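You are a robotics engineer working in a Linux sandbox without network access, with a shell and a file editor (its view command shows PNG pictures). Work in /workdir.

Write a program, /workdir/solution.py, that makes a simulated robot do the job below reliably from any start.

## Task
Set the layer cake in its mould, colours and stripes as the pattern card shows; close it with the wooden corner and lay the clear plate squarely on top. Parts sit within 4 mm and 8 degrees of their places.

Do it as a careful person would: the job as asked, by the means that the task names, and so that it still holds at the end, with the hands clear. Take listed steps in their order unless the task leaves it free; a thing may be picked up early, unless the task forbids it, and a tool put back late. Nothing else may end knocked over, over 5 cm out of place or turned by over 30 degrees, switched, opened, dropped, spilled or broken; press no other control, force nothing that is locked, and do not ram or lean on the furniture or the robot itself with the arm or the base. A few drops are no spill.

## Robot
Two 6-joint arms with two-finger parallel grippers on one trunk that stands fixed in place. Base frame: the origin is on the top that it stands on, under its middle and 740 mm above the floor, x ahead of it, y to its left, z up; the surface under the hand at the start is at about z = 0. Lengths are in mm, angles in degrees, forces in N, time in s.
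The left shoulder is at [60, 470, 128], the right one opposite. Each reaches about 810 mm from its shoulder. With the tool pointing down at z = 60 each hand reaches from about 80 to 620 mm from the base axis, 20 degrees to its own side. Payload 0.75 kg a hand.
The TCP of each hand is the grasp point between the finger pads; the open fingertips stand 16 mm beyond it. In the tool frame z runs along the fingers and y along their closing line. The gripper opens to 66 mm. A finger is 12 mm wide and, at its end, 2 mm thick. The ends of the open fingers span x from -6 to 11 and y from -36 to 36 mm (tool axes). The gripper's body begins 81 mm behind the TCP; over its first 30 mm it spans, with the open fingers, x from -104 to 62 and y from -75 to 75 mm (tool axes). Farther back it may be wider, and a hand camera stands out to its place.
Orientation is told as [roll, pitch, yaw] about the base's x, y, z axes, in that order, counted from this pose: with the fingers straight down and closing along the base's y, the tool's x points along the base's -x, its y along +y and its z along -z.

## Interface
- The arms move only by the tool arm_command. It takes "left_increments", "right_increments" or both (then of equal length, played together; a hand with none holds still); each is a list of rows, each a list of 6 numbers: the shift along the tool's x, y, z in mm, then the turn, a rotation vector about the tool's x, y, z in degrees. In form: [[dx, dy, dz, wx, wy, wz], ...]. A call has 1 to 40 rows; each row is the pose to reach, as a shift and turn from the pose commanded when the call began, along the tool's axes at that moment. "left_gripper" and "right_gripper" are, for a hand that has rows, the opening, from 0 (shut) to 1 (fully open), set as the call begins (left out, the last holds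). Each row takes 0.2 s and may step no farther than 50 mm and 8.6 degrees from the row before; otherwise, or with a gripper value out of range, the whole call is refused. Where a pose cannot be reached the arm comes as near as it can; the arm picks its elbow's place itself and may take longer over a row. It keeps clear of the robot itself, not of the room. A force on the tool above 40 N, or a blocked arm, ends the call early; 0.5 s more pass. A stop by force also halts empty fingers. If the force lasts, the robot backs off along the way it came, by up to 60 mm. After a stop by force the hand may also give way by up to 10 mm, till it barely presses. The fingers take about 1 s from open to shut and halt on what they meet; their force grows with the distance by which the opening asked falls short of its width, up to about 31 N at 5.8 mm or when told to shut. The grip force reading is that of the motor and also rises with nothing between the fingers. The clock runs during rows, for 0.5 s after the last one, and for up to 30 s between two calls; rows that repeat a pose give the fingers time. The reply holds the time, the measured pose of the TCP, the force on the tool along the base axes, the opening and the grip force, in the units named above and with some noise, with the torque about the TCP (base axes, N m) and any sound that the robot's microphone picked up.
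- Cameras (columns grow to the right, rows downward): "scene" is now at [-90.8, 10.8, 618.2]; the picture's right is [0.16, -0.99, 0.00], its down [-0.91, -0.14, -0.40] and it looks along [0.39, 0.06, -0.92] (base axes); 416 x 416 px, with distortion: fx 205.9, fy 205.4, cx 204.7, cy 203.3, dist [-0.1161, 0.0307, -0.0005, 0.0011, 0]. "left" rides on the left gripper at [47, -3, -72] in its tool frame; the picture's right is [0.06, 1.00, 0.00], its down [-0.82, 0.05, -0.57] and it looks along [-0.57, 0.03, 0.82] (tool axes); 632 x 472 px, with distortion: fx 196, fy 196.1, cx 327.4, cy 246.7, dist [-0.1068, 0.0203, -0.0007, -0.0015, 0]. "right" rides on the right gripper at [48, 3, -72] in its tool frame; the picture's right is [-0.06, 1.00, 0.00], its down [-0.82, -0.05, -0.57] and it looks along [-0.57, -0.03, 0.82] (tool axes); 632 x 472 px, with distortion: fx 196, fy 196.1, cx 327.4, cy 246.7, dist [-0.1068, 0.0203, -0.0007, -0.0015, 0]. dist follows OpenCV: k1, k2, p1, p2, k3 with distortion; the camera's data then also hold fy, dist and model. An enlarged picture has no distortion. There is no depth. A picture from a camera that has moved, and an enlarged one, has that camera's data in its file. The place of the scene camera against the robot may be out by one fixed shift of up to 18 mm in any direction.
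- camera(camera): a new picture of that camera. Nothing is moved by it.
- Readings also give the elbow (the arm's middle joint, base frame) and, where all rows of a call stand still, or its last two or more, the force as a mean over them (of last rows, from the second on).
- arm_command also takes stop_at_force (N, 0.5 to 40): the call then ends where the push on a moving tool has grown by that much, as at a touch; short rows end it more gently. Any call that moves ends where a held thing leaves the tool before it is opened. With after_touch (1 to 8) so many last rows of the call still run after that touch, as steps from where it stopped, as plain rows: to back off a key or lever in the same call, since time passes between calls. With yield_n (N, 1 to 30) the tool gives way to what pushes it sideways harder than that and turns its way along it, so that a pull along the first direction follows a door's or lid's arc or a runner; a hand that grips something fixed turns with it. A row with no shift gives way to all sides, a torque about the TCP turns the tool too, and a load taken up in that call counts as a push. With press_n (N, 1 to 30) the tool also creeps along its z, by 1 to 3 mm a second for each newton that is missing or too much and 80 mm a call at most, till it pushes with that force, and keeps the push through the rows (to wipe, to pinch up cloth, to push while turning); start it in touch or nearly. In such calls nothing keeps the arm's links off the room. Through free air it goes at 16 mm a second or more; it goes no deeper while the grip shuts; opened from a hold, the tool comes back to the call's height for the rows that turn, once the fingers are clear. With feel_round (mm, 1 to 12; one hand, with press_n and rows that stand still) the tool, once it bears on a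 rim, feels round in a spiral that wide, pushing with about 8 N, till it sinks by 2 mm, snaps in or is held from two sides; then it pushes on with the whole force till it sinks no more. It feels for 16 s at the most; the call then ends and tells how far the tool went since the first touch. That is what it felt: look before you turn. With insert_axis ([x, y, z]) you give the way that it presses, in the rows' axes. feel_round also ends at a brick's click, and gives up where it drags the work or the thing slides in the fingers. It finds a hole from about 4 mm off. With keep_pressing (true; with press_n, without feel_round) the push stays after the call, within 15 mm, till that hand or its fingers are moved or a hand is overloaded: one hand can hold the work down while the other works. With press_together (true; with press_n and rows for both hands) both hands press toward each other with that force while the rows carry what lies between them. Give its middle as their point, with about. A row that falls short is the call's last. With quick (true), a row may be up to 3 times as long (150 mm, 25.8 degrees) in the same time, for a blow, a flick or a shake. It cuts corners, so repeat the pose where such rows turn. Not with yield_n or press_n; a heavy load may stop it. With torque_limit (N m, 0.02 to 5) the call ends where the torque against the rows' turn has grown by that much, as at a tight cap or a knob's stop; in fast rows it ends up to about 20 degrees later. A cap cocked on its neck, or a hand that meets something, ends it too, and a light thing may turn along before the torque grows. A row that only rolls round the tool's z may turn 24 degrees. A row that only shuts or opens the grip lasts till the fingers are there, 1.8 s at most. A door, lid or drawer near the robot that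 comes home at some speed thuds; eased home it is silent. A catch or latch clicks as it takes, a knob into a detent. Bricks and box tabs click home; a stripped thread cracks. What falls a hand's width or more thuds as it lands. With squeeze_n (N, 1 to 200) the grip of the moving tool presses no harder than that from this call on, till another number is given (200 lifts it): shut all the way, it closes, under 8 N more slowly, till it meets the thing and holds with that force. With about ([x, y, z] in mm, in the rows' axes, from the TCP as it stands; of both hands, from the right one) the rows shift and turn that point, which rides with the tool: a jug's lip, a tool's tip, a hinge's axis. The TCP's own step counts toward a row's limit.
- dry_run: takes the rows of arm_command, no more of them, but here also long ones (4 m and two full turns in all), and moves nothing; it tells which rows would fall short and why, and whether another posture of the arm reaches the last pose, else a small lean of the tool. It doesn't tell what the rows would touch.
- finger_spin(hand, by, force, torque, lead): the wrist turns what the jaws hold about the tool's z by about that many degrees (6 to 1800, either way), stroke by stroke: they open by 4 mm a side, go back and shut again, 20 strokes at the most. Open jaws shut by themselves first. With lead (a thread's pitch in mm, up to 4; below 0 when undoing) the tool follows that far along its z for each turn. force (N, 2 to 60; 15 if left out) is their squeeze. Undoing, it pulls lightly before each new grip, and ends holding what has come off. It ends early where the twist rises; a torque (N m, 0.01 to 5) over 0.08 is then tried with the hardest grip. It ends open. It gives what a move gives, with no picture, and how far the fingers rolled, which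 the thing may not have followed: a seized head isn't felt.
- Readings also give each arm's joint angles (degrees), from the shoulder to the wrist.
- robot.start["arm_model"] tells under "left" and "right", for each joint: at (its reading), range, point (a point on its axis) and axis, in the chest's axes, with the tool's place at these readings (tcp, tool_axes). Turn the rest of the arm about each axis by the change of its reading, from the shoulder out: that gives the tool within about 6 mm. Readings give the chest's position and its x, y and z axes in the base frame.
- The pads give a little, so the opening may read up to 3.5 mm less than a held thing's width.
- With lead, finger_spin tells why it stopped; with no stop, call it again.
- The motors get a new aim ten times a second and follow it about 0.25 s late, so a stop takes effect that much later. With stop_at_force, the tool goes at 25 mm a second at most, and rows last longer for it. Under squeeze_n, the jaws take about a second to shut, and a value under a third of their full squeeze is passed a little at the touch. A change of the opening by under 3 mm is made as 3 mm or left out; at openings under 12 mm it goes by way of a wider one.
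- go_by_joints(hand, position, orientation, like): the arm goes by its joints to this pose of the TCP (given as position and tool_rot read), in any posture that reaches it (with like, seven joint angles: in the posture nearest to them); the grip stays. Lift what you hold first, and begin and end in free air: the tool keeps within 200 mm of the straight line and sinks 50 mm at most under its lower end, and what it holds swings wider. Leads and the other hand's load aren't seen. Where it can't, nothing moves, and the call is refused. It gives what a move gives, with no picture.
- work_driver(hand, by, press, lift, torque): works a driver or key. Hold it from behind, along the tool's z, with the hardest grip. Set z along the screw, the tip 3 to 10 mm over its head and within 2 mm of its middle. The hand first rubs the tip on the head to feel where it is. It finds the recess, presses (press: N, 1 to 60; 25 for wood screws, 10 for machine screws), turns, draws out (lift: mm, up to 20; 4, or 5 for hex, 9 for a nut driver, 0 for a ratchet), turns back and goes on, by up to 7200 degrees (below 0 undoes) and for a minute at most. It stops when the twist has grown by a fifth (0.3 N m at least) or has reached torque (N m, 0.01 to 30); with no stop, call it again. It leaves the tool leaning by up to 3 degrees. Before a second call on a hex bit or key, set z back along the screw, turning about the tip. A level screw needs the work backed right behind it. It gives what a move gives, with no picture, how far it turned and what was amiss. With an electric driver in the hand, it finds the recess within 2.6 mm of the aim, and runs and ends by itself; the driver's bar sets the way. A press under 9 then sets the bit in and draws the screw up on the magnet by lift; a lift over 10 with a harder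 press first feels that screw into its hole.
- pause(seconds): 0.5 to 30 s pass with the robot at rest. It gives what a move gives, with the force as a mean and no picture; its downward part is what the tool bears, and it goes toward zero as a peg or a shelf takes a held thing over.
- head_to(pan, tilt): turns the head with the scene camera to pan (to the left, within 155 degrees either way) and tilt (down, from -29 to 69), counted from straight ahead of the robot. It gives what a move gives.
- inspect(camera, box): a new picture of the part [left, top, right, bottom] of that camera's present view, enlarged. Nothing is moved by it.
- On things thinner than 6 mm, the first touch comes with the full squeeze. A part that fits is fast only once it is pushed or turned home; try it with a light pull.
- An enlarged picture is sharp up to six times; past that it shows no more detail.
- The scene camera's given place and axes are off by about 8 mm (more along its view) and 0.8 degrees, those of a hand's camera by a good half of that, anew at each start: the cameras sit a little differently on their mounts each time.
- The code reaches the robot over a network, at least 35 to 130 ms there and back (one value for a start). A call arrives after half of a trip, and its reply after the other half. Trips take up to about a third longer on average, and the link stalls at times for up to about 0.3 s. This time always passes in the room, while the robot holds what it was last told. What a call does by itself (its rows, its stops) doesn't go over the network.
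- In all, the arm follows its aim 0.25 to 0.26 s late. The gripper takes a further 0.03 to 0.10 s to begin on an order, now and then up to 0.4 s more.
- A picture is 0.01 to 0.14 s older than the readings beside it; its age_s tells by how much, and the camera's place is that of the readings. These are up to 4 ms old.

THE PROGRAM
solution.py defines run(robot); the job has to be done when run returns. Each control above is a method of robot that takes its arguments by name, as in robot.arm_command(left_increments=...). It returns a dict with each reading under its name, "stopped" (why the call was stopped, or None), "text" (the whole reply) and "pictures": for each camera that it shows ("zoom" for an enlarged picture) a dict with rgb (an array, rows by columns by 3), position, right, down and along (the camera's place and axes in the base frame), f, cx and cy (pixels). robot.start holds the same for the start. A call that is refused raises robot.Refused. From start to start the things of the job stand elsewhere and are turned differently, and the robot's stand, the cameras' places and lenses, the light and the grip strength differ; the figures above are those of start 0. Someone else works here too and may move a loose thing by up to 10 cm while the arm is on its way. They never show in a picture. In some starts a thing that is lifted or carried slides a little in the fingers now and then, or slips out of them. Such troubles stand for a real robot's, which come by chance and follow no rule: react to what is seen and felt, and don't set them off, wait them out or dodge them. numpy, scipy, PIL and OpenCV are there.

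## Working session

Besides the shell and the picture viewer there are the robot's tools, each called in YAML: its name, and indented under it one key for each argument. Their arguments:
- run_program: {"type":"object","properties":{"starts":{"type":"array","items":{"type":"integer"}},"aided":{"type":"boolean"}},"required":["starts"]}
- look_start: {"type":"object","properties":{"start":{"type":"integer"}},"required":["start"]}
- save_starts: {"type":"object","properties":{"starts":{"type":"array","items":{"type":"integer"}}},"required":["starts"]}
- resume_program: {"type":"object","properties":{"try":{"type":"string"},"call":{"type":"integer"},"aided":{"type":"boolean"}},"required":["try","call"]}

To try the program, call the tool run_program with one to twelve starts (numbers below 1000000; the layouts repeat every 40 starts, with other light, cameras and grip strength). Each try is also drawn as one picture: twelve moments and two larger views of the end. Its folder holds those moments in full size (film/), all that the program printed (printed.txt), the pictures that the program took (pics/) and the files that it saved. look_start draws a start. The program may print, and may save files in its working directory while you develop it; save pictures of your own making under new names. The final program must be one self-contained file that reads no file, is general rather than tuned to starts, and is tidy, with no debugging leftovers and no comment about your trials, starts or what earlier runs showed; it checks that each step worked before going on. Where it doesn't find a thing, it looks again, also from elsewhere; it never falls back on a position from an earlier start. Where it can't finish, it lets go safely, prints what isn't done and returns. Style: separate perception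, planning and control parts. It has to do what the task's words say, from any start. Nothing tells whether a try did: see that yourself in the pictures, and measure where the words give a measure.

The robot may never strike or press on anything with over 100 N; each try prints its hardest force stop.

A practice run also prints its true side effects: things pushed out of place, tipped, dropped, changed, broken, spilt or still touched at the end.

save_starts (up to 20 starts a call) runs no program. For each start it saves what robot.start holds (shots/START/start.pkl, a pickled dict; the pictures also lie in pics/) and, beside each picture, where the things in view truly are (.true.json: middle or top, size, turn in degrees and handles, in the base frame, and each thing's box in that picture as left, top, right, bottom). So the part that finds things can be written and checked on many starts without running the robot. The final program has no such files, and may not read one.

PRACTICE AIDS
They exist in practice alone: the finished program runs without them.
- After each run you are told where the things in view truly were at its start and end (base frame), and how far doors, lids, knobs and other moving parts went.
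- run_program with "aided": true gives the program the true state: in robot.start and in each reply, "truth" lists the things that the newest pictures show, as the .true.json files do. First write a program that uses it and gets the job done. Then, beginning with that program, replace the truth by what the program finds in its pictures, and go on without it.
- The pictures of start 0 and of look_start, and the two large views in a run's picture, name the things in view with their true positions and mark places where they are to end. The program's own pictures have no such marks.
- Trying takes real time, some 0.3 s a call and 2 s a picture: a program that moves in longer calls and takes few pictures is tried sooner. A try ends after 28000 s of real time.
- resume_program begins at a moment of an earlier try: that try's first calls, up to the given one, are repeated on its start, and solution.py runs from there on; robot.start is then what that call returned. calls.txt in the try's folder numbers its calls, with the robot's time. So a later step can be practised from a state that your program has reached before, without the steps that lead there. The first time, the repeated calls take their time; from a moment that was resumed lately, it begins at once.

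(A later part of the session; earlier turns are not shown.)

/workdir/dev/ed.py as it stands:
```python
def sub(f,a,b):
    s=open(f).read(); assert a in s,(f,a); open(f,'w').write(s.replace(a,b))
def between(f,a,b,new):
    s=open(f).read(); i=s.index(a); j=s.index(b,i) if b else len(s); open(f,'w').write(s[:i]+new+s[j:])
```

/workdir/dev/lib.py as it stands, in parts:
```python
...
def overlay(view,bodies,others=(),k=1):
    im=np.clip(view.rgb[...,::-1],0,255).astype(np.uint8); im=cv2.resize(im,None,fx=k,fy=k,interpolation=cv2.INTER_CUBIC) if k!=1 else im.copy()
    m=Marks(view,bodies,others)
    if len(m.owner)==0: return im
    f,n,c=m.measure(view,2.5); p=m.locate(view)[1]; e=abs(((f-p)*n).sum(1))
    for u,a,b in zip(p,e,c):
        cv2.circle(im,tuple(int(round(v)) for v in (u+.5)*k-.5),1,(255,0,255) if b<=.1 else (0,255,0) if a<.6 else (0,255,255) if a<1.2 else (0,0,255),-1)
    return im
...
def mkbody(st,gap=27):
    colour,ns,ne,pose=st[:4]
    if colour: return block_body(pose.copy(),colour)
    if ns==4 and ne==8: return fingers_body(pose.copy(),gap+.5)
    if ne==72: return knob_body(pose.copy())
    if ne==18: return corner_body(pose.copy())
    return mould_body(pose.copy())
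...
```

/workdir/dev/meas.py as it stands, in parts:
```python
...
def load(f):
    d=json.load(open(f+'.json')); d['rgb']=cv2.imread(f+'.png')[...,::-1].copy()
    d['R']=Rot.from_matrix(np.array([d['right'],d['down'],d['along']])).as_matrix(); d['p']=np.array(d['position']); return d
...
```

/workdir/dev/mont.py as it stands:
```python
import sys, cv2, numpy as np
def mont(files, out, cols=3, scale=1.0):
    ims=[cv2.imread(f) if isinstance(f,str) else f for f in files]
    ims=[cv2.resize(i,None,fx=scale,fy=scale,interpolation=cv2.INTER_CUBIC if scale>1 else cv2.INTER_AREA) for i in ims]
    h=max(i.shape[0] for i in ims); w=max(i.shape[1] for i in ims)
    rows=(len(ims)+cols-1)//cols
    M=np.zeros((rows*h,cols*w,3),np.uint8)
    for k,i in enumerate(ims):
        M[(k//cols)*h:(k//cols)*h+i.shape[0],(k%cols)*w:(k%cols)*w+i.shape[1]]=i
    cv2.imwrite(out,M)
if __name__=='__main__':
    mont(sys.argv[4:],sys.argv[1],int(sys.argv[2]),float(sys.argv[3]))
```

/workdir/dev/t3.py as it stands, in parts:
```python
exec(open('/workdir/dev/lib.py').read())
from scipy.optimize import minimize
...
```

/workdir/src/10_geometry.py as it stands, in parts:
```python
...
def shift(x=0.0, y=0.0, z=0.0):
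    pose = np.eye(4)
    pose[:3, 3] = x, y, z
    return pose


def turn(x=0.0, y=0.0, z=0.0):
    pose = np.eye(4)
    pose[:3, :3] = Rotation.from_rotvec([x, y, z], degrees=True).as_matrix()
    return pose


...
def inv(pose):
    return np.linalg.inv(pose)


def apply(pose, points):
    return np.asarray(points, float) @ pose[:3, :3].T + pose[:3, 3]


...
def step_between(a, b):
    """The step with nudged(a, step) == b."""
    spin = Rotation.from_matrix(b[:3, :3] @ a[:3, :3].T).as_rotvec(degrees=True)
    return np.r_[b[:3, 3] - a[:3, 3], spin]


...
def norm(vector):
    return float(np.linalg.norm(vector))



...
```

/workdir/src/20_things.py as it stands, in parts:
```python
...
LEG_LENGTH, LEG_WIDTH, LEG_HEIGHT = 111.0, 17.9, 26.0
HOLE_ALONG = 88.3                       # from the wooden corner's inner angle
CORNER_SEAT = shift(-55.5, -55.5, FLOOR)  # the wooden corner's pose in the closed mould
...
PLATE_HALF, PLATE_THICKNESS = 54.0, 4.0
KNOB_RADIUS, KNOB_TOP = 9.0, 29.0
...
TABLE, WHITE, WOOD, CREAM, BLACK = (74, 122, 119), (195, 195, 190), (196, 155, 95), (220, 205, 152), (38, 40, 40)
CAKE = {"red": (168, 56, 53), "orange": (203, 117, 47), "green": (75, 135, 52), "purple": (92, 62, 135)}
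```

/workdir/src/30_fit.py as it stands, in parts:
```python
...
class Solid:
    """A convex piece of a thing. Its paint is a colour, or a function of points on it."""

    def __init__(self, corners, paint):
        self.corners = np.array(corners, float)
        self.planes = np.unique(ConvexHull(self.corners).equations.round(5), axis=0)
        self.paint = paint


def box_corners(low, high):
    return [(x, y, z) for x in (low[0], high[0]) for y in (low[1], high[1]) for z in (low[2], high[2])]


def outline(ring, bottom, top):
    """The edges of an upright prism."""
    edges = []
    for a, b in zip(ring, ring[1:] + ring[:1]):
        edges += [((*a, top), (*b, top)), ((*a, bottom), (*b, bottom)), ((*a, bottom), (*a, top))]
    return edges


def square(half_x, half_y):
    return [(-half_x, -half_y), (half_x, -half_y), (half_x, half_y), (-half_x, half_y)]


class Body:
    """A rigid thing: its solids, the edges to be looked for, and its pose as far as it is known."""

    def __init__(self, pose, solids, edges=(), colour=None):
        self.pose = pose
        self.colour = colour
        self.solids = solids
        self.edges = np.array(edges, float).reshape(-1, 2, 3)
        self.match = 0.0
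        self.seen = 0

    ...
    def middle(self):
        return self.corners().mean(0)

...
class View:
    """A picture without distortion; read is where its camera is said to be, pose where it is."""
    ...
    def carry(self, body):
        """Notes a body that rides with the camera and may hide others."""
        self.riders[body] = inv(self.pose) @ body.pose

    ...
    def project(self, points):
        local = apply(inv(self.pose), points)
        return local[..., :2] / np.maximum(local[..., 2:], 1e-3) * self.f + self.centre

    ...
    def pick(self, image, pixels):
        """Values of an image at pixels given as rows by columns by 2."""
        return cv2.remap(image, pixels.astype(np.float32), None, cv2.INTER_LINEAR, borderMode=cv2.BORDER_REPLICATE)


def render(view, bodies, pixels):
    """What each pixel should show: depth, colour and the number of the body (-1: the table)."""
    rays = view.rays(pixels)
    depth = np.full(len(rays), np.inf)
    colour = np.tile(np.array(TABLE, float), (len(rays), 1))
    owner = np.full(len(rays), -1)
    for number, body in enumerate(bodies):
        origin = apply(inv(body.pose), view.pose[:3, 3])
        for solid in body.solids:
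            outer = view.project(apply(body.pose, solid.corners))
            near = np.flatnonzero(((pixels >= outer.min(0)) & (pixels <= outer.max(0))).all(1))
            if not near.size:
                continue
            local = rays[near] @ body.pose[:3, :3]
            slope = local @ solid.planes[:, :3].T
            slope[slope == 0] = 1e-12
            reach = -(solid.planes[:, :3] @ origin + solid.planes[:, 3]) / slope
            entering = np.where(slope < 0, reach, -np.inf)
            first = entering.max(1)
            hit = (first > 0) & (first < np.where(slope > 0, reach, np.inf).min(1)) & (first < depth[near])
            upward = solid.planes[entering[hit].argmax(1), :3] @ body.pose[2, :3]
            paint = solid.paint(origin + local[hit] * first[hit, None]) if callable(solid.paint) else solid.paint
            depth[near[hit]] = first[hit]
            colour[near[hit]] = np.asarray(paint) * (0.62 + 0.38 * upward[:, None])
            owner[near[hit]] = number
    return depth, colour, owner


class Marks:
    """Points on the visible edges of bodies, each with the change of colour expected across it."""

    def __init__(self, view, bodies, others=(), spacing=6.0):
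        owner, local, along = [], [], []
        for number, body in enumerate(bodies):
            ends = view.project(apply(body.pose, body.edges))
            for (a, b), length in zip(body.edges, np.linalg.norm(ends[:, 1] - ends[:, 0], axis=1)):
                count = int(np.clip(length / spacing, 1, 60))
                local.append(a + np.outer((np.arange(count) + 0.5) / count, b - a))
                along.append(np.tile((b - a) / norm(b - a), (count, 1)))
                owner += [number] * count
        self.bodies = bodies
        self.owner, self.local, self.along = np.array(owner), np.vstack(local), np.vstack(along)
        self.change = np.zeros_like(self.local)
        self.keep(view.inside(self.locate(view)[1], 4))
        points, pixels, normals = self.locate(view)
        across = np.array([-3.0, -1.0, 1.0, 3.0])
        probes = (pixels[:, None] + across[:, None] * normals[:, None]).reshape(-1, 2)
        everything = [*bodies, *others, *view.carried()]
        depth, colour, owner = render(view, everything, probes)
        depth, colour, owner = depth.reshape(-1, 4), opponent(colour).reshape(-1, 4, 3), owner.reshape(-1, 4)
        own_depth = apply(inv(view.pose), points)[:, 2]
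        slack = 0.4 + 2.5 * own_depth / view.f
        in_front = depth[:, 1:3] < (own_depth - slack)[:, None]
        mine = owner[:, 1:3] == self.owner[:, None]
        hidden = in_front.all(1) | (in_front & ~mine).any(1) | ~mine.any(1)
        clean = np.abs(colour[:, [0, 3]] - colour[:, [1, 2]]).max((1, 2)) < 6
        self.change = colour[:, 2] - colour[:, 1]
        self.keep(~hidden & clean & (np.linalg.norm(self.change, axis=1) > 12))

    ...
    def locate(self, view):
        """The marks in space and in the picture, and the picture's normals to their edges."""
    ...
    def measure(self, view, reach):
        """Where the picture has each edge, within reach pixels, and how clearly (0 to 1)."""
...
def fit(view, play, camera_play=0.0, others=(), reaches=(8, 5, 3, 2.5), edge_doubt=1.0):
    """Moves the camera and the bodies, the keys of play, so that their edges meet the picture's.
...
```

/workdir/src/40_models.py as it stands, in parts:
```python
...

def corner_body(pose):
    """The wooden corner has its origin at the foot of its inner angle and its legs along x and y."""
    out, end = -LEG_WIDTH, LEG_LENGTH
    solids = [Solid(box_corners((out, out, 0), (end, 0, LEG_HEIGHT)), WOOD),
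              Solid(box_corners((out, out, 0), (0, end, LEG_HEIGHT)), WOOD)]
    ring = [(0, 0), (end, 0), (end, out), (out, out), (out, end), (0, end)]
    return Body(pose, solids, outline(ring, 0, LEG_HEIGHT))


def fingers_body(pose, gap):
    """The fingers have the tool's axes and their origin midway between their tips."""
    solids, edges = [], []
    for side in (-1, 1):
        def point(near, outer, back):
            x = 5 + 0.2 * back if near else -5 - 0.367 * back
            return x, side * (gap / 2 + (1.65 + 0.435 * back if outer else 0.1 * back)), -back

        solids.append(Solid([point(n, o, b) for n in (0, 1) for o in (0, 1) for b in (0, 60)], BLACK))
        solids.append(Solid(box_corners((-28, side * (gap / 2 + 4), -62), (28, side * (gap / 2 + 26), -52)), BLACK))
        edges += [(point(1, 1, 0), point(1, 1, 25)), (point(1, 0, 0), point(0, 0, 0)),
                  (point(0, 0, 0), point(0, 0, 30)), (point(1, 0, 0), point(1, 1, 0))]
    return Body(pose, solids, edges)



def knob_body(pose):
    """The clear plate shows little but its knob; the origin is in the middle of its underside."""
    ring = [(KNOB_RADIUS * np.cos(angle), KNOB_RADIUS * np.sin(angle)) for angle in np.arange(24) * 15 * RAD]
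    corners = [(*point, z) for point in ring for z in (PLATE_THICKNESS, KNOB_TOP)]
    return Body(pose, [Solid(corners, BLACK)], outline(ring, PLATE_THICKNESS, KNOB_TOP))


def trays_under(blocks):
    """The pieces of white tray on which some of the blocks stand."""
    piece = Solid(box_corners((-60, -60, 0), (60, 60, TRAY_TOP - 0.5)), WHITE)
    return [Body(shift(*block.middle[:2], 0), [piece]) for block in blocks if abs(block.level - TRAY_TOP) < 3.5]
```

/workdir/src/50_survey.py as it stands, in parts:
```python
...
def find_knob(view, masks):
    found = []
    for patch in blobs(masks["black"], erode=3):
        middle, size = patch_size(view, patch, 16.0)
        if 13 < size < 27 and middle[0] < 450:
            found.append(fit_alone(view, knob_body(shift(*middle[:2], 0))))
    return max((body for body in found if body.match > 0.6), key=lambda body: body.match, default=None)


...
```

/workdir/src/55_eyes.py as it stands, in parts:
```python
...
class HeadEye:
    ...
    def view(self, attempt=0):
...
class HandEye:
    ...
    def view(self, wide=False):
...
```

run_program:
  starts: [8,10]

```text
start 8: the program ran to its end; ended at 666 s after 514 calls; force stops 0; side effects: none; picture: runs/019_start8/film.png
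truly, at the start (base frame, mm): cake mould middle [223.0, 44.0, 26.0], turned -86.0 degrees; striped cake block middle [260.0, 373.0, 27.0], turned -3.0 degrees; striped cake block middle [302.0, -352.0, 27.0], turned -80.0 degrees; striped cake block middle [306.0, 239.0, 27.0], turned -101.0 degrees; striped cake block middle [269.0, 435.0, 27.0], turned 1.0 degrees; striped cake block middle [316.0, 301.0, 27.0], turned -95.0 degrees; striped cake block middle [227.0, -232.0, 27.0], turned -89.0 degrees; striped cake block middle [241.0, 249.0, 27.0], turned -5.0 degrees; striped cake block middle [293.0, -227.0, 27.0], turned 13.0 degrees; striped cake block middle [288.0, -164.0, 27.0], turned -92.0 degrees; striped cake block middle [236.0, -357.0, 27.0], turned -92.0 degrees; striped cake block middle [222.0, -169.0, 27.0], turned 1.0 degrees; striped cake block middle [297.0, -289.0, 27.0], turned -86.0 degrees; striped cake block middle [325.0, 363.0, 27.0], turned -91.0 degrees; striped cake block middle [250.0, 311.0, 27.0], turned -90.0 degrees; striped cake block middle [334.0, 426.0, 27.0], turned -94.0 degrees
truly, at the end (base frame, mm): cake mould middle [223.0, 44.0, 26.0], turned -86.0 degrees; striped cake block middle [180.0, 83.0, 46.0], turned 3.0 degrees; striped cake block middle [240.0, 5.0, 46.0], turned -85.0 degrees; striped cake block middle [265.0, 34.0, 46.0], turned -85.0 degrees; striped cake block middle [262.0, 89.0, 46.0], turned 94.0 degrees; striped cake block middle [234.0, 87.0, 46.0], turned -176.0 degrees; striped cake block middle [236.0, 59.0, 46.0], turned -86.0 degrees; striped cake block middle [209.0, 58.0, 46.0], turned 4.0 degrees; striped cake block middle [183.0, 29.0, 46.0], turned 3.0 degrees; striped cake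 block middle [263.0, 61.0, 46.0], turned 4.0 degrees; striped cake block middle [211.0, 31.0, 46.0], turned -86.0 degrees; striped cake block middle [238.0, 32.0, 46.0], turned 4.0 degrees; striped cake block middle [182.0, 56.0, 46.0], turned -87.0 degrees; striped cake block middle [267.0, 7.0, 46.0], turned 5.0 degrees; striped cake block middle [213.0, 4.0, 46.0], turned -176.0 degrees; striped cake block middle [207.0, 85.0, 46.0], turned -86.0 degrees
Looking again, as the mould isn't where it was.
Not done: the right arm was stopped: stopped in row 3 (right hand): the held thing left the tool; the commanded pose is now the measured one.

start 10: the program ran to its end; ended at 835 s after 628 calls; force stops 0; side effects: lapis plate is still touched; picture: runs/019_start10/film.png
truly, at the start (base frame, mm): cake mould middle [194.0, 68.0, 26.0], turned -93.0 degrees; striped cake block middle [276.0, 365.0, 27.0], turned -2.0 degrees; striped cake block middle [303.0, -289.0, 27.0], turned -81.0 degrees; striped cake block middle [323.0, 231.0, 27.0], turned -100.0 degrees; striped cake block middle [285.0, 427.0, 27.0], turned 1.0 degrees; striped cake block middle [332.0, 293.0, 27.0], turned -95.0 degrees; striped cake block middle [228.0, -169.0, 27.0], turned -89.0 degrees; striped cake block middle [257.0, 240.0, 27.0], turned -5.0 degrees; striped cake block middle [294.0, -164.0, 27.0], turned 13.0 degrees; striped cake block middle [289.0, -101.0, 27.0], turned -92.0 degrees; striped cake block middle [237.0, -294.0, 27.0], turned -92.0 degrees; striped cake block middle [223.0, -106.0, 27.0], turned 1.0 degrees; striped cake block middle [298.0, -227.0, 27.0], turned -86.0 degrees; striped cake block middle [341.0, 355.0, 27.0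], turned -91.0 degrees; striped cake block middle [267.0, 303.0, 27.0], turned -90.0 degrees; striped cake block middle [350.0, 418.0, 27.0], turned -94.0 degrees
truly, at the end (base frame, mm): cake mould middle [194.0, 68.0, 26.0], turned -93.0 degrees; striped cake block middle [156.0, 113.0, 46.0], turned -3.0 degrees; striped cake block middle [206.0, 28.0, 46.0], turned -94.0 degrees; striped cake block middle [236.0, 55.0, 46.0], turned -93.0 degrees; striped cake block middle [238.0, 108.0, 46.0], turned 87.0 degrees; striped cake block middle [210.0, 110.0, 46.0], turned 177.0 degrees; striped cake block middle [210.0, 83.0, 46.0], turned -93.0 degrees; striped cake block middle [181.0, 84.0, 46.0], turned -3.0 degrees; striped cake block middle [153.0, 59.0, 46.0], turned -3.0 degrees; striped cake block middle [237.0, 81.0, 46.0], turned -3.0 degrees; striped cake block middle [181.0, 57.0, 46.0], turned -93.0 degrees; striped cake block middle [208.0, 54.0, 46.0], turned -4.0 degrees; striped cake block middle [154.0, 86.0, 46.0], turned -93.0 degrees; striped cake block middle [234.0, 27.0, 46.0], turned -5.0 degrees; striped cake block middle [179.0, 30.0, 46.0], turned 177.0 degrees; striped cake block middle [183.0, 111.0, 46.0], turned -93.0 degrees
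Looking again, as the right arm was stopped: stopped in row 8 (right hand): the held thing left the tool; the commanded pose is now the measured one.
Looking again, as what was carried isn't in the fingers.
Not done: the plate can't be found.
```

```bash
cd /workdir && sed -n '/close_mould/,$p' runs/019_start8/log.txt | cut -c1-200; echo; grep -E "STOP|TROUB|SURV" runs/019_start10/log.txt | cut -c1-250; sed -n '/close_mould/,$p' runs/019_start10/log.txt | cut -c1-200
```

```text
 623.9 STATE ('close_mould',) 480
 630.1  look 148 r ok=1 m=0.98/96 tip [  60.3 -245.4  103.9] corr [ 0.96 -3.56 -4.69  2.27 -0.13  0.26] t=0.0
 631.8  look 149 r ok=1 m=0.97/106 tip [  59.6 -239.2   42.5] corr [ 0.17  2.48  2.4  -1.14  0.01 -0.  ] t=0.1
 633.0  look 150 r ok=1 m=0.97/194 tip [  59.2 -241.3   22.1] corr [ 0.08 -0.02  0.39 -0.37  0.31  0.08] t=0.1
 638.6   grip 0 -> 17.1 33.5
 646.0  look 151 r ok=1 m=0.82/103 tip [170.3 -55.7 110. ] corr [-0.05  0.79  0.1  -0.21 -0.2  -0.15] t=0.4
 646.0    hold ok=1 m=0.50/175 change [ 0.38  2.88  2.86 -5.9  -2.98  0.03] gap 17.1 33.5
 648.1  look 152 r ok=1 m=0.62/376 tip [184.5 -44.2  86.5] corr [ 0.44  0.21 -0.14  0.07  0.16  0.15] t=0.4
 648.1    hold ok=1 m=0.53/139 change [ 0.03  0.27 -1.06 -0.65 -0.01 -0.03] gap 17.1 33.0
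 649.8  look 153 r ok=1 m=0.64/437 tip [187.6 -39.5  78.7] corr [-0.05 -0.11 -0.13 -0.04 -0.03 -0.01] t=0.4
 649.8    hold ok=1 m=0.50/117 change [ 0.25  0.98 -0.46 -2.76  0.1  -0.07] gap 17.1 33.6
 656.6  look 154 r ok=1 m=0.62/464 tip [190.  -34.6  74.9] corr [-0.2   0.03  0.19  0.03 -0.2   0.08] t=0.4
 656.6    hold ok=1 m=0.55/137 change [ 0.45  2.87 -5.5  -6.6   0.14 -0.12] gap 17.1 33.0
 663.4  look 155 r ok=0 m=0.54/517 tip [188.8 -35.8  71.4] corr [0. 0. 0. 0. 0. 0.] t=0.4
 663.4 TROUBLE the mould isn't where it was
 664.9   grip 0 -> 17.7 33.2
 666.4 STOPPED stopped in row 3 (right hand): the held thing left the tool; the commanded pose is now the measured one call 514 gap 0.0 25.6 tip [188.26 -39.23 106.28]
 666.4 TROUBLE the right arm was stopped: stopped in row 3 (right hand): the held thing left the tool; the commanded pose is now the measured one
 666.4    cake (  0.4,  0.2,  0.1) ( -0.3, -0.2, -0.2) (  0.4, -0.7,  0.0) (  0.2, -1.2,  0.1)
 666.4    cake ( -0.4,  0.3, -0.2) ( -0.0,  0.8,  0.1) (  1.0,  0.1, -0.2) (  0.1,  0.3, -0.0)
 666.4    cake (  0.0,  0.3, -0.2) ( -0.4,  0.8, -0.0) (  0.4,  0.5,  0.0) (  0.4,  1.0,  0.2)
 666.4    cake ( -0.5,  0.1, -0.6) (  0.1,  0.5, -0.0) ( -1.1,  0.8, -0.0) ( -0.2,  0.9,  0.0)
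 666.4 left fingers [ 4.9   2.45 14.14] learnt [-0.07  0.05 -0.1   0.04  0.3  -0.06  0.01  0.06 -0.27  0.11  0.16  0.03]
 666.4 right fingers [ 2.34  3.7  23.77] learnt [ 0.27  0.01  0.18  0.09 -0.17  0.22 -0.01 -0.15  0.04 -0.02 -0.54 -0.06]

  15.7 SURVEY 3 0 mould (array([195.4,  65.3,   0. ]), np.float64(-2.6)) loose 16 min match 0.89 t=4.7 []
 723.7 STOPPED stopped in row 8 (right hand): the held thing left the tool; the commanded pose is now the measured one call 539 gap 0.0 24.5 tip [ 126.09 -224.54  103.88]
 723.7 TROUBLE the right arm was stopped: stopped in row 8 (right hand): the held thing left the tool; the commanded pose is now the measured one
 733.1 SURVEY 151 0 mould (array([195.2,  65.4,  -0. ]), np.float64(-2.6)) loose 0 min match 1 t=2.6 []
 818.0 TROUBLE what was carried isn't in the fingers
 826.6 TROUBLE the plate can't be found
 826.6 SURVEY 170 0 mould (array([195.1,  65.4,  -0. ]), np.float64(-2.6)) loose 0 min match 1 t=1.6 []
 830.4 TROUBLE the plate can't be found
 830.4 SURVEY 171 1 mould (array([192.3,  66.1,  -0. ]), np.float64(-2.5)) loose 0 min match 1 t=1.3 []
 833.8 TROUBLE the plate can't be found
 833.8 SURVEY 172 2 mould (array([198. ,  65.6,  -0. ]), np.float64(-2.6)) loose 0 min match 1 t=1.8 []
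 701.2 STATE ('close_mould',) 525
 708.3  look 148 r ok=1 m=1.00/93 tip [  40.2 -223.9  111.2] corr [ 0.44  2.9   1.5  -1.42  0.9  -0.32] t=0.1
 710.4  look 149 r ok=1 m=1.00/177 tip [  40.6 -229.3   38. ] corr [-0.94 -2.7  -2.88  1.54 -0.99  0.17] t=0.1
 711.6  look 150 r ok=1 m=1.00/200 tip [  40.5 -223.9   24.7] corr [ 0.25  0.32  0.15  0.   -0.08  0.02] t=0.1
 718.8   grip 0 -> 17.0 33.2
 723.7 STOPPED stopped in row 8 (right hand): the held thing left the tool; the commanded pose is now the measured one call 539 gap 0.0 24.5 tip [ 126.09 -224.54  103.88]
 723.7 TROUBLE the right arm was stopped: stopped in row 8 (right hand): the held thing left the tool; the commanded pose is now the measured one
 725.6   grip 0 -> 0.0 24.4
 733.1 SURVEY 151 0 mould (array([195.2,  65.4,  -0. ]), np.float64(-2.6)) loose 0 min match 1 t=2.6 []
 733.1 STATE ('close_mould',) 548
 744.5  look 152 r ok=1 m=0.97/147 tip [ 117.9 -199.7  105.9] corr [ 2.61  0.95 -3.19 -0.84  2.27 -1.02] t=0.0
 746.4  look 153 r ok=1 m=0.95/104 tip [ 111.9 -203.7   40.7] corr [-2.41 -1.62 -0.01  1.63  0.73  0.03] t=0.1
 747.6  look 154 r ok=1 m=0.96/200 tip [ 113.2 -201.6   23.9] corr [-0.63  0.13  0.02 -0.14  0.22 -0.  ] t=0.1
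 751.6   grip 0 -> 17.0 32.9
 757.3  look 155 r ok=1 m=0.89/117 tip [138.9 -15.5 107.1] corr [-0.44  0.74 -0.02 -0.11 -0.34 -0.04] t=0.3
 757.3    hold ok=1 m=0.80/202 change [-0.43  1.6  -0.16 -4.44 -3.46  0.19] gap 17.0 33.1
 759.2  look 156 r ok=1 m=0.65/371 tip [152.7  -4.   81.8] corr [ 0.36 -0.44  0.21  0.08  0.22  0.09] t=0.3
 759.2    hold ok=1 m=0.97/165 change [ 0.14 -1.63 -1.48  4.18  3.25  0.11] gap 17.0 33.0
 761.0  look 157 r ok=1 m=0.77/400 tip [157.3   1.7  71.9] corr [-0.03 -0.   -0.02 -0.07  0.04  0.09] t=0.3
 761.0    hold ok=1 m=0.94/181 change [ 0.01 -0.18  0.37  0.26  0.36 -0.02] gap 17.0 32.6
 767.8  look 158 r ok=1 m=0.77/382 tip [159.7   2.3  70.7] corr [-0.17  0.04 -0.03  0.02 -0.02  0.  ] t=0.4
 767.8    hold ok=1 m=0.95/172 change [-0.02  0.03  0.32 -0.11  0.04 -0.03] gap 17.0 32.5
 774.6  look 159 r ok=1 m=0.80/346 tip [159.9   3.9  72.1] corr [ 0.26  0.06 -0.02 -0.01  0.11 -0.03] t=0.3
 774.6    hold ok=1 m=0.91/176 change [-0.   -0.    0.01  0.01 -0.   -0.01] gap 17.0 33.4
 776.3  look 160 r ok=1 m=0.77/380 tip [159.6   4.2  67.5] corr [ 0.06 -0.11  0.04 -0.06  0.07  0.01] t=0.3
 776.3    hold ok=1 m=0.94/172 change [ 0.02 -0.   -0.01 -0.03  0.05 -0.01] gap 17.0 32.9
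 776.3   release at [-55.09 -55.08  50.02] lean 5.9 yaw -0.0
 778.2   grip 25.9 -> 26.0 0.0
 780.9  look 161 r ok=1 m=0.99/488 tip [161.8   5.2 122.5] corr [ 0.26  0.43  0.03  0.02 -0.09  0.01] t=0.3
 780.9   SET [-55.84 -56.13  26.07] lean 1.1 yaw 0.1 m=0.97/111
 780.9 STATE ('cover_cake',) 584
 797.5  look 162 l ok=1 m=1.00/33 tip [ 68.5 242.9 104. ] corr [ 0.73  1.44  2.32 -0.11  0.7   0.02] t=0.0
 799.4  look 163 l ok=1 m=1.00/37 tip [ 66.1 240.   44.2] corr [-1.26 -0.32 -1.45  0.01  0.41 -0.09] t=0.0
 800.8  look 164 l ok=1 m=1.00/44 tip [ 67.6 240.1  16.1] corr [-0.41 -0.1  -1.03 -0.23  0.23 -0.26] t=0.0
 808.9   grip 0 -> 17.0 32.9
 818.0  look 168 l ok=1 m=0.96/626 tip [194.1  65.8 102.9] corr [ 0.33  0.9  -0.17 -0.2   0.16  0.02] t=0.3
 818.0    hold ok=0 m=0.35/17 change [0. 0. 0. 0. 0. 0.] gap 17.0 32.5
 818.0 TROUBLE what was carried isn't in the fingers
 819.6   grip 0 -> 17.0 33.1
 826.6    hold ok=0 m=0.67/24 change [0. 0. 0. 0. 0. 0.] gap 17.0 32.9
 826.6 TROUBLE the plate can't be found
 826.6 SURVEY 170 0 mould (array([195.1,  65.4,  -0. ]), np.float64(-2.6)) loose 0 min match 1 t=1.6 []
 830.4 TROUBLE the plate can't be found
 830.4 SURVEY 171 1 mould (array([192.3,  66.1,  -0. ]), np.float64(-2.5)) loose 0 min match 1 t=1.3 []
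 833.8 TROUBLE the plate can't be found
 833.8 SURVEY 172 2 mould (array([198. ,  65.6,  -0. ]), np.float64(-2.6)) loose 0 min match 1 t=1.8 []
 833.8    cake (  0.2,  0.2, -0.1) (  0.1,  0.7, -0.0) (  0.3,  1.1, -0.1) ( -0.4,  1.0, -2.3)
 833.8    cake ( -0.1,  0.3, -0.0) (  0.4,  0.7,  0.2) (  0.9, -0.2, -0.8) ( -0.2,  0.2, -1.1)
 833.8    cake ( -0.0,  0.4, -0.0) ( -0.9,  0.8, -0.1) (  0.5,  0.4, -0.1) (  0.1,  0.9, -0.3)
 833.8    cake ( -0.2,  0.5, -0.3) ( -0.2,  0.9, -0.1) ( -0.5,  1.3, -0.1) (  0.3, -0.3,  0.1)
 833.8 left fingers [ 0.8   2.5  21.64] learnt [-0.12 -0.07 -0.12  0.14  0.41 -0.02 -0.22  0.07 -0.36  0.14  0.16 -0.35]
 833.8 right fingers [ 1.95 -0.89 16.93] learnt [-0.02  0.05  0.09  0.01  0.16 -0.09 -0.03 -0.09 -0.07  0.04  0.06 -0.07]
```

```bash
cd /workdir && python dev/mont.py view/a.png 2 1 runs/019_start8/looks/{150,151h,152h,154h}.jpg runs/019_start10/looks/{155h,158h}.jpg
```

```text
(no output)
```

View /workdir/view/a.png

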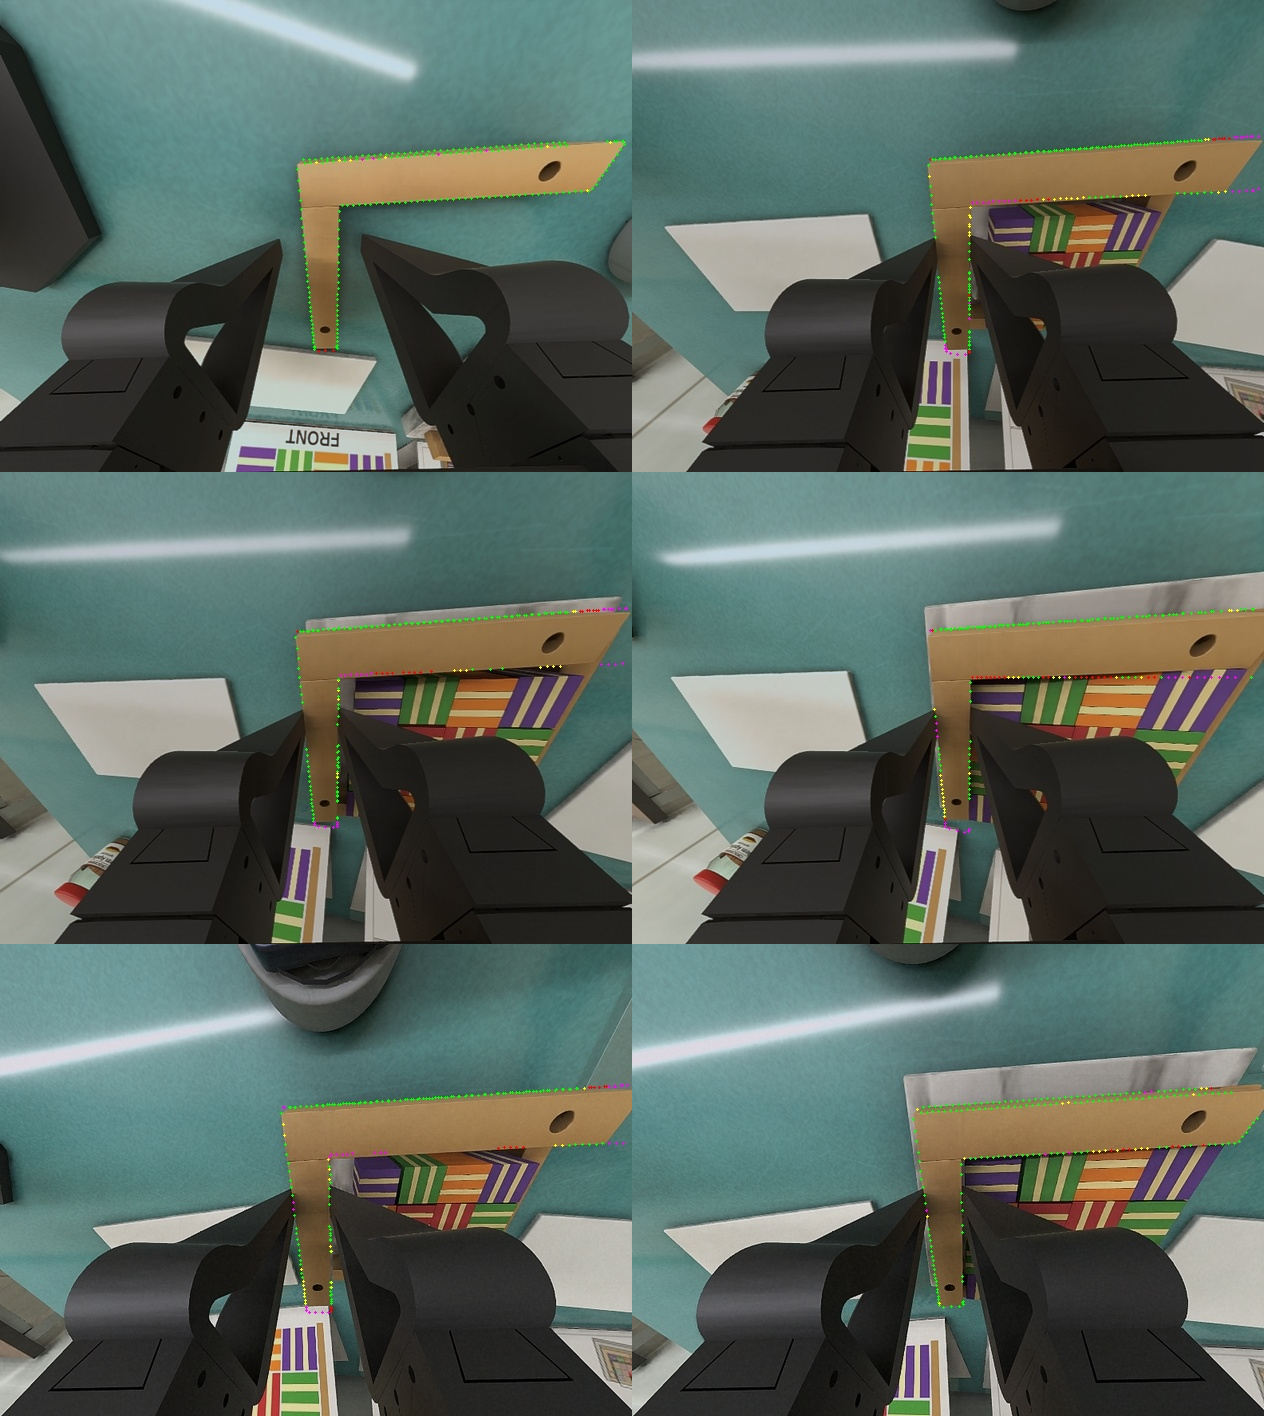

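```bash
cd /workdir && python - <<'EOF'
import sys; sys.path.insert(0,'dev')
from lib import *
ims=[pickle.load(open(f'runs/019_start10/looks/{n}w.pkl','rb'))['rgb'][...,::-1].copy() for n in (162,163,165,166,167,168)]
mont(ims,'view/a.png',2,1)
EOF
```

```text
(no output)
```

View /workdir/view/a.png

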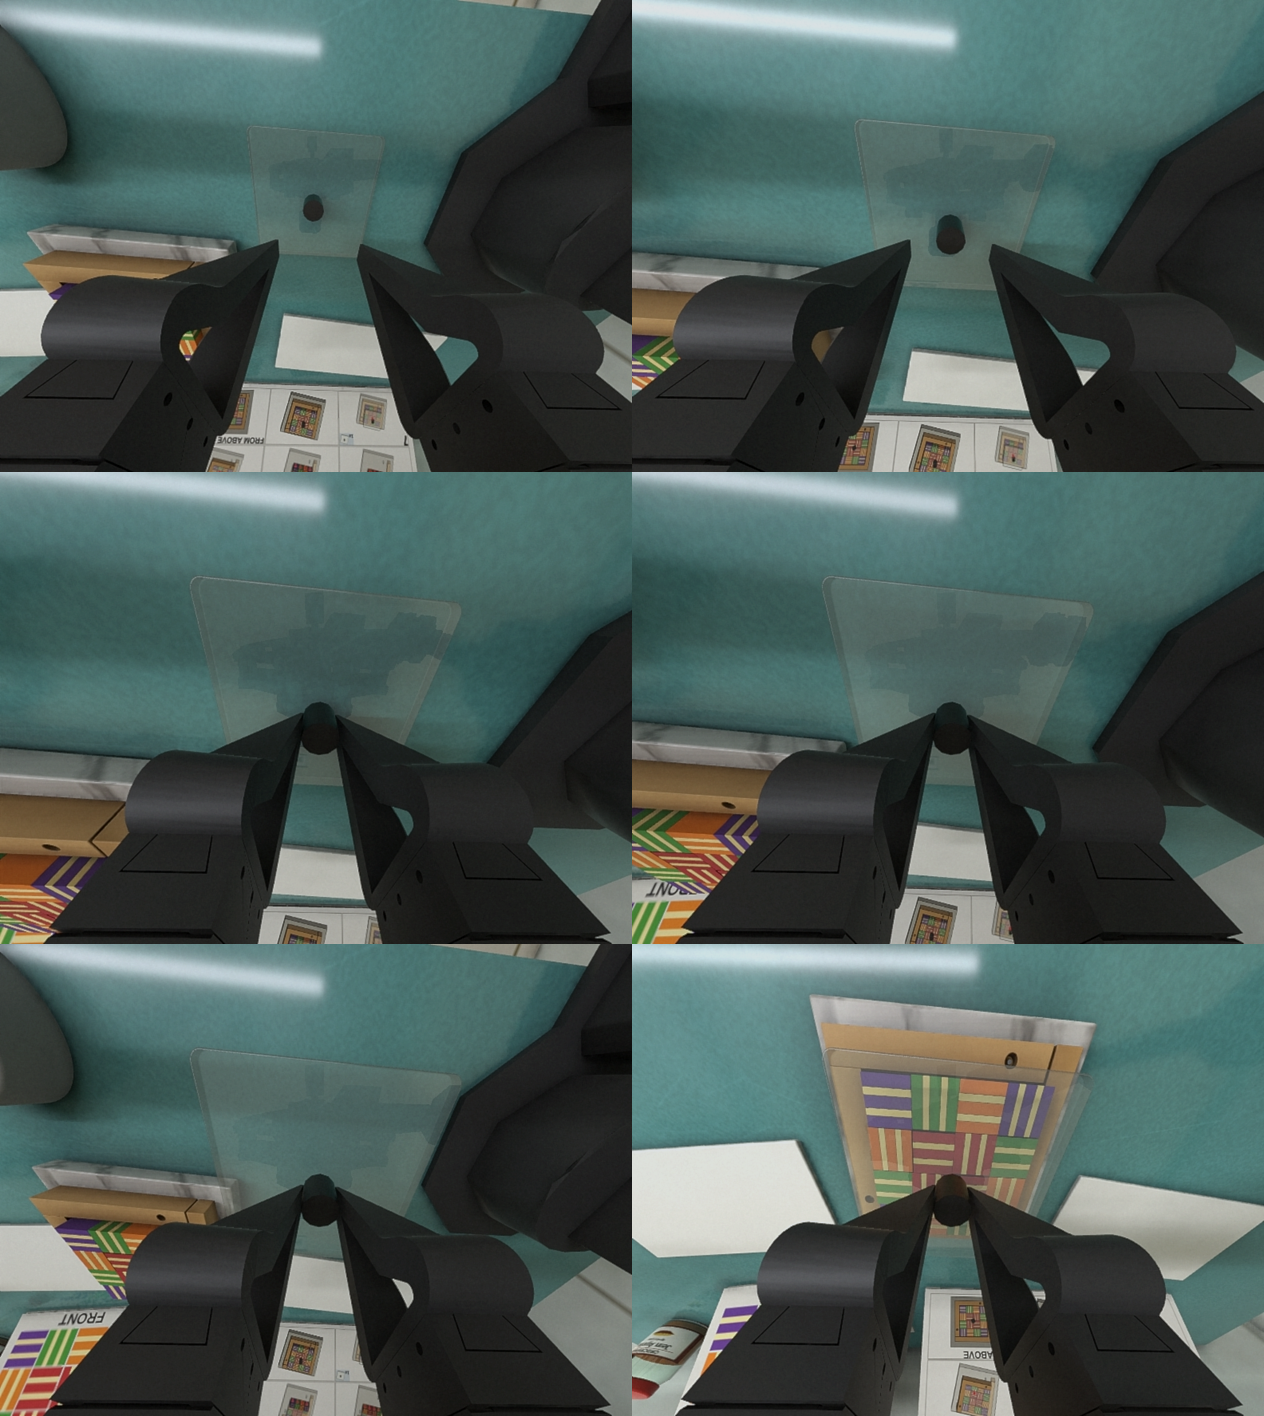

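```bash
cd /workdir && python - <<'EOF'
exec(open('dev/ed.py').read())
sub('src/30_fit.py','''    def __init__(self, corners, paint):
''','''    def __init__(self, corners, paint, opacity=1.0):
''')
sub('src/30_fit.py','''        self.paint = paint
''','''        self.paint, self.opacity = paint, opacity
''')
between('src/30_fit.py','def render(','class Marks','''def render(view, bodies, pixels):
    """What each pixel should show: depth, colour, and the numbers of the body and of a clear one before it."""
    rays = view.rays(pixels)
    depth = np.full(len(rays), np.inf)
    colour = np.tile(np.array(TABLE, float), (len(rays), 1))
    owner = np.full((len(rays), 2), -1)
    solids = [(number, body, solid) for number, body in enumerate(bodies) for solid in body.solids]
    for number, body, solid in sorted(solids, key=lambda entry: -entry[2].opacity):
        outer = view.project(apply(body.pose, solid.corners))
        near = np.flatnonzero(((pixels >= outer.min(0)) & (pixels <= outer.max(0))).all(1))
        if not near.size:
            continue
        origin, local = apply(inv(body.pose), view.pose[:3, 3]), rays[near] @ body.pose[:3, :3]
        slope = local @ solid.planes[:, :3].T
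        slope[slope == 0] = 1e-12
        reach = -(solid.planes[:, :3] @ origin + solid.planes[:, 3]) / slope
        entering = np.where(slope < 0, reach, -np.inf)
        first = entering.max(1)
        hit = (first > 0) & (first < np.where(slope > 0, reach, np.inf).min(1)) & (first < depth[near])
        if solid.opacity < 1:
            colour[near[hit]] += solid.opacity * (solid.paint - colour[near[hit]])
            owner[near[hit], 1] = number
            continue
        upward = solid.planes[entering[hit].argmax(1), :3] @ body.pose[2, :3]
        paint = solid.paint(origin + local[hit] * first[hit, None]) if callable(solid.paint) else solid.paint
        depth[near[hit]] = first[hit]
        colour[near[hit]] = np.asarray(paint) * (0.62 + 0.38 * upward[:, None])
        owner[near[hit], 0] = number
    return depth, colour, owner


''')
sub('src/30_fit.py','owner.reshape(-1, 4)\n','owner.reshape(-1, 4, 2)\n')
sub('src/30_fit.py','mine = owner[:, 1:3] == self.owner[:, None]','mine = (owner[:, 1:3] == self.owner[:, None, None]).any(2)')
sub('src/30_fit.py','''class Body:''','''def circle(radius, count, middle=(0.0, 0.0)):
    angles = np.arange(count) * 2 * np.pi / count
    return [(middle[0] + radius * np.cos(angle), middle[1] + radius * np.sin(angle)) for angle in angles]


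class Body:''')
between('src/40_models.py','def corner_body','def fingers_body','''def corner_body(pose):
    """The wooden corner has its origin at the foot of its inner angle and its legs along x and y."""
    out, end = -LEG_WIDTH, LEG_LENGTH
    holes = np.array([(HOLE_ALONG, out / 2), (out / 2, HOLE_ALONG)])

    def paint(points):
        in_hole = np.linalg.norm(points[:, None, :2] - holes, axis=2).min(1, keepdims=True) < HOLE_RADIUS
        return np.where(in_hole, 0.35, 1.0) * WOOD

    solids = [Solid(box_corners((out, out, 0), (end, 0, LEG_HEIGHT)), paint),
              Solid(box_corners((out, out, 0), (0, end, LEG_HEIGHT)), paint)]
    edges = outline([(0, 0), (end, 0), (end, out), (out, out), (out, end), (0, end)], 0, LEG_HEIGHT)
    for hole in holes:
        edges += outline(circle(HOLE_RADIUS, 20, hole), 0, LEG_HEIGHT)[::3]
    return Body(pose, solids, edges)


''')
between('src/40_models.py','\ndef knob_body','def trays_under','''def plate_body(pose, knob_only=False):
    """The clear plate has its origin in the middle of its underside."""
    ring = circle(KNOB_RADIUS, 24)
    solids = [Solid([(*point, z) for point in ring for z in (PLATE_THICKNESS, KNOB_TOP)], BLACK)]
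    edges = outline(ring, PLATE_THICKNESS, KNOB_TOP)
    if not knob_only:
        solids.append(Solid(box_corners((-PLATE_HALF, -PLATE_HALF, 0), (PLATE_HALF, PLATE_HALF, PLATE_THICKNESS)),
                            GLASS, 0.3))
        edges += outline(square(PLATE_HALF, PLATE_HALF), 0, PLATE_THICKNESS)
    return Body(pose, solids, edges)


''')
sub('src/40_models.py','(-28, side * (gap / 2 + 4), -62), (28, side * (gap / 2 + 26), -52)','(-28, side * (gap / 2 + 3), -82), (28, side * (gap / 2 + 26), -52)')
sub('src/20_things.py','HOLE_ALONG = 88.3                       #','HOLE_ALONG, HOLE_RADIUS = 88.3, 3.7     #')
sub('src/20_things.py','CAKE = {','GLASS = (155, 150, 140)\nCAKE = {')
sub('src/50_survey.py','knob_body(shift(*middle[:2], 0))','plate_body(shift(*middle[:2], 0), knob_only=True)')
sub('dev/lib.py',"""    if ne==72: return knob_body(pose.copy())
    if ne==18: return corner_body(pose.copy())""","""    if ne in (72,84): return plate_body(pose.copy())
    if ne in (18,58): return corner_body(pose.copy())""")
open('dev/lib.py','a').write('''
def load_w(path):
    d=pickle.load(open('/workdir/runs/'+path+'w.pkl','rb')); d['after']=None
    P=d['pose']; v=View(dict(rgb=d['rgb'],f=d['f'],cx=d['centre'][0],cy=d['centre'][1],position=P[:3,3],right=P[:3,0],down=P[:3,1],along=P[:3,2]))
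    R=[mkbody(s,d['gap']) for s in d['riders']]
    B=[mkbody(s) for s in d['bodies']]
    if len(R)>1: B=[b for b in B if len(b.edges)!=len(R[1].edges) or b.colour]
    v.carry(R[0])
    return v,B,R,d
def shown(v,bodies):
    px=np.mgrid[:v.size[1]:2,:v.size[0]:2][::-1].reshape(2,-1).T
    c=render(v,bodies,px)[1].reshape(len(range(0,v.size[1],2)),-1,3)
    return cv2.resize(c[...,::-1].astype(np.uint8),tuple(v.size))
''')
EOF
cd dev; cat > t10.py <<'EOF'
from lib import *
ims=[]
for n in (162,163,165,167,168):
    v,B,R,d=load_w(f'019_start10/looks/{n}')
    pl=R[1] if len(R)>1 else [b for b in B if len(b.edges)==84][0]; oth=[b for b in B if b is not pl]
    p0=pl.pose.copy(); res=[]
    for yaw in range(-40,50,10):
        pl.pose=p0@turn(z=yaw); fit(v,{pl:(2,2,2,2,2,5)},others=oth,reaches=(12,8,5,3,2.5)); res.append((pl.match*pl.seen,pl.match,pl.pose))
    print(n,[round(r[0]) for r in res]); b=max(res,key=lambda r:r[0]); pl.pose=b[2]; print('   ',round(b[1],2),step_between(p0,pl.pose))
    m=Marks(v,[pl],oth); k=np.abs(m.local[:,:2]).max(1)>50; f,nn,c=m.measure(v,2.5); px=m.locate(v)[1]
    sg=np.sign(m.change[:,1:2]); a=v.pick(v.rgb,(px+4*nn*sg)[None,k])[0]; o=v.pick(v.rgb,(px-4*nn*sg)[None,k])[0]
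    print('    in',np.median(a,0),'out',np.median(o,0),'d',np.median(a-o,0),'clear',c[k].mean().round(2),np.linalg.norm(m.change[k],axis=1).mean())
    ims.append(overlay(v,[pl],oth))
ims.append(cv2.addWeighted(shown(v,B+R),.5,v.rgb[...,::-1].astype(np.uint8),.5,0))
mont(ims,'/workdir/view/a.png',2,1)
EOF
python t10.py
```

```text
162 [34, 35, 33, 34, 34, 34, 35, 32, 32]
    0.82 [ 0.33 -1.2  -0.75  0.27 -1.3   4.7 ]
    in [ 81.   105.04  99.97] out [ 71.11 104.77 100.58] d [8.43 1.05 0.44] clear 0.16 14.741944
163 [38, 38, 38, 40, 39, 38, 38, 39, 39]
    0.78 [-1.28  0.03  6.85  0.55 -0.34 -0.37]
    in [ 87.14 110.32 104.46] out [ 72.78 111.26 107.79] d [13.58 -2.24 -4.28] clear 0.36 14.741944
165 [20, 22, 19, 18, 22, 22, 21, 19, 19]
    0.63 [-2.71  0.3   5.41 -1.22  1.81 -0.92]
    in [78.44 98.99 93.62] out [ 67.51 101.04  98.  ] d [11.88 -2.22 -4.03] clear 0.35 14.741945
167 [22, 22, 21, 23, 19, 22, 20, 20, 20]
    0.6 [-3.    0.63  2.44  1.14  2.79 -1.13]
    in [ 88.86 113.94 108.98] out [ 73.96 106.78 103.58] d [15.17  4.87  3.32] clear 0.29 14.815114
168 [14, 17, 18, 20, 32, 22, 22, 21, 18]
    0.74 [ 1.08 -1.33 -0.63 -3.42 -1.37  0.56]
    in [133.16 119.78 101.07] out [ 87.03 114.84 107.2 ] d [27.46  4.36 -0.03] clear 0.44 29.290297
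```

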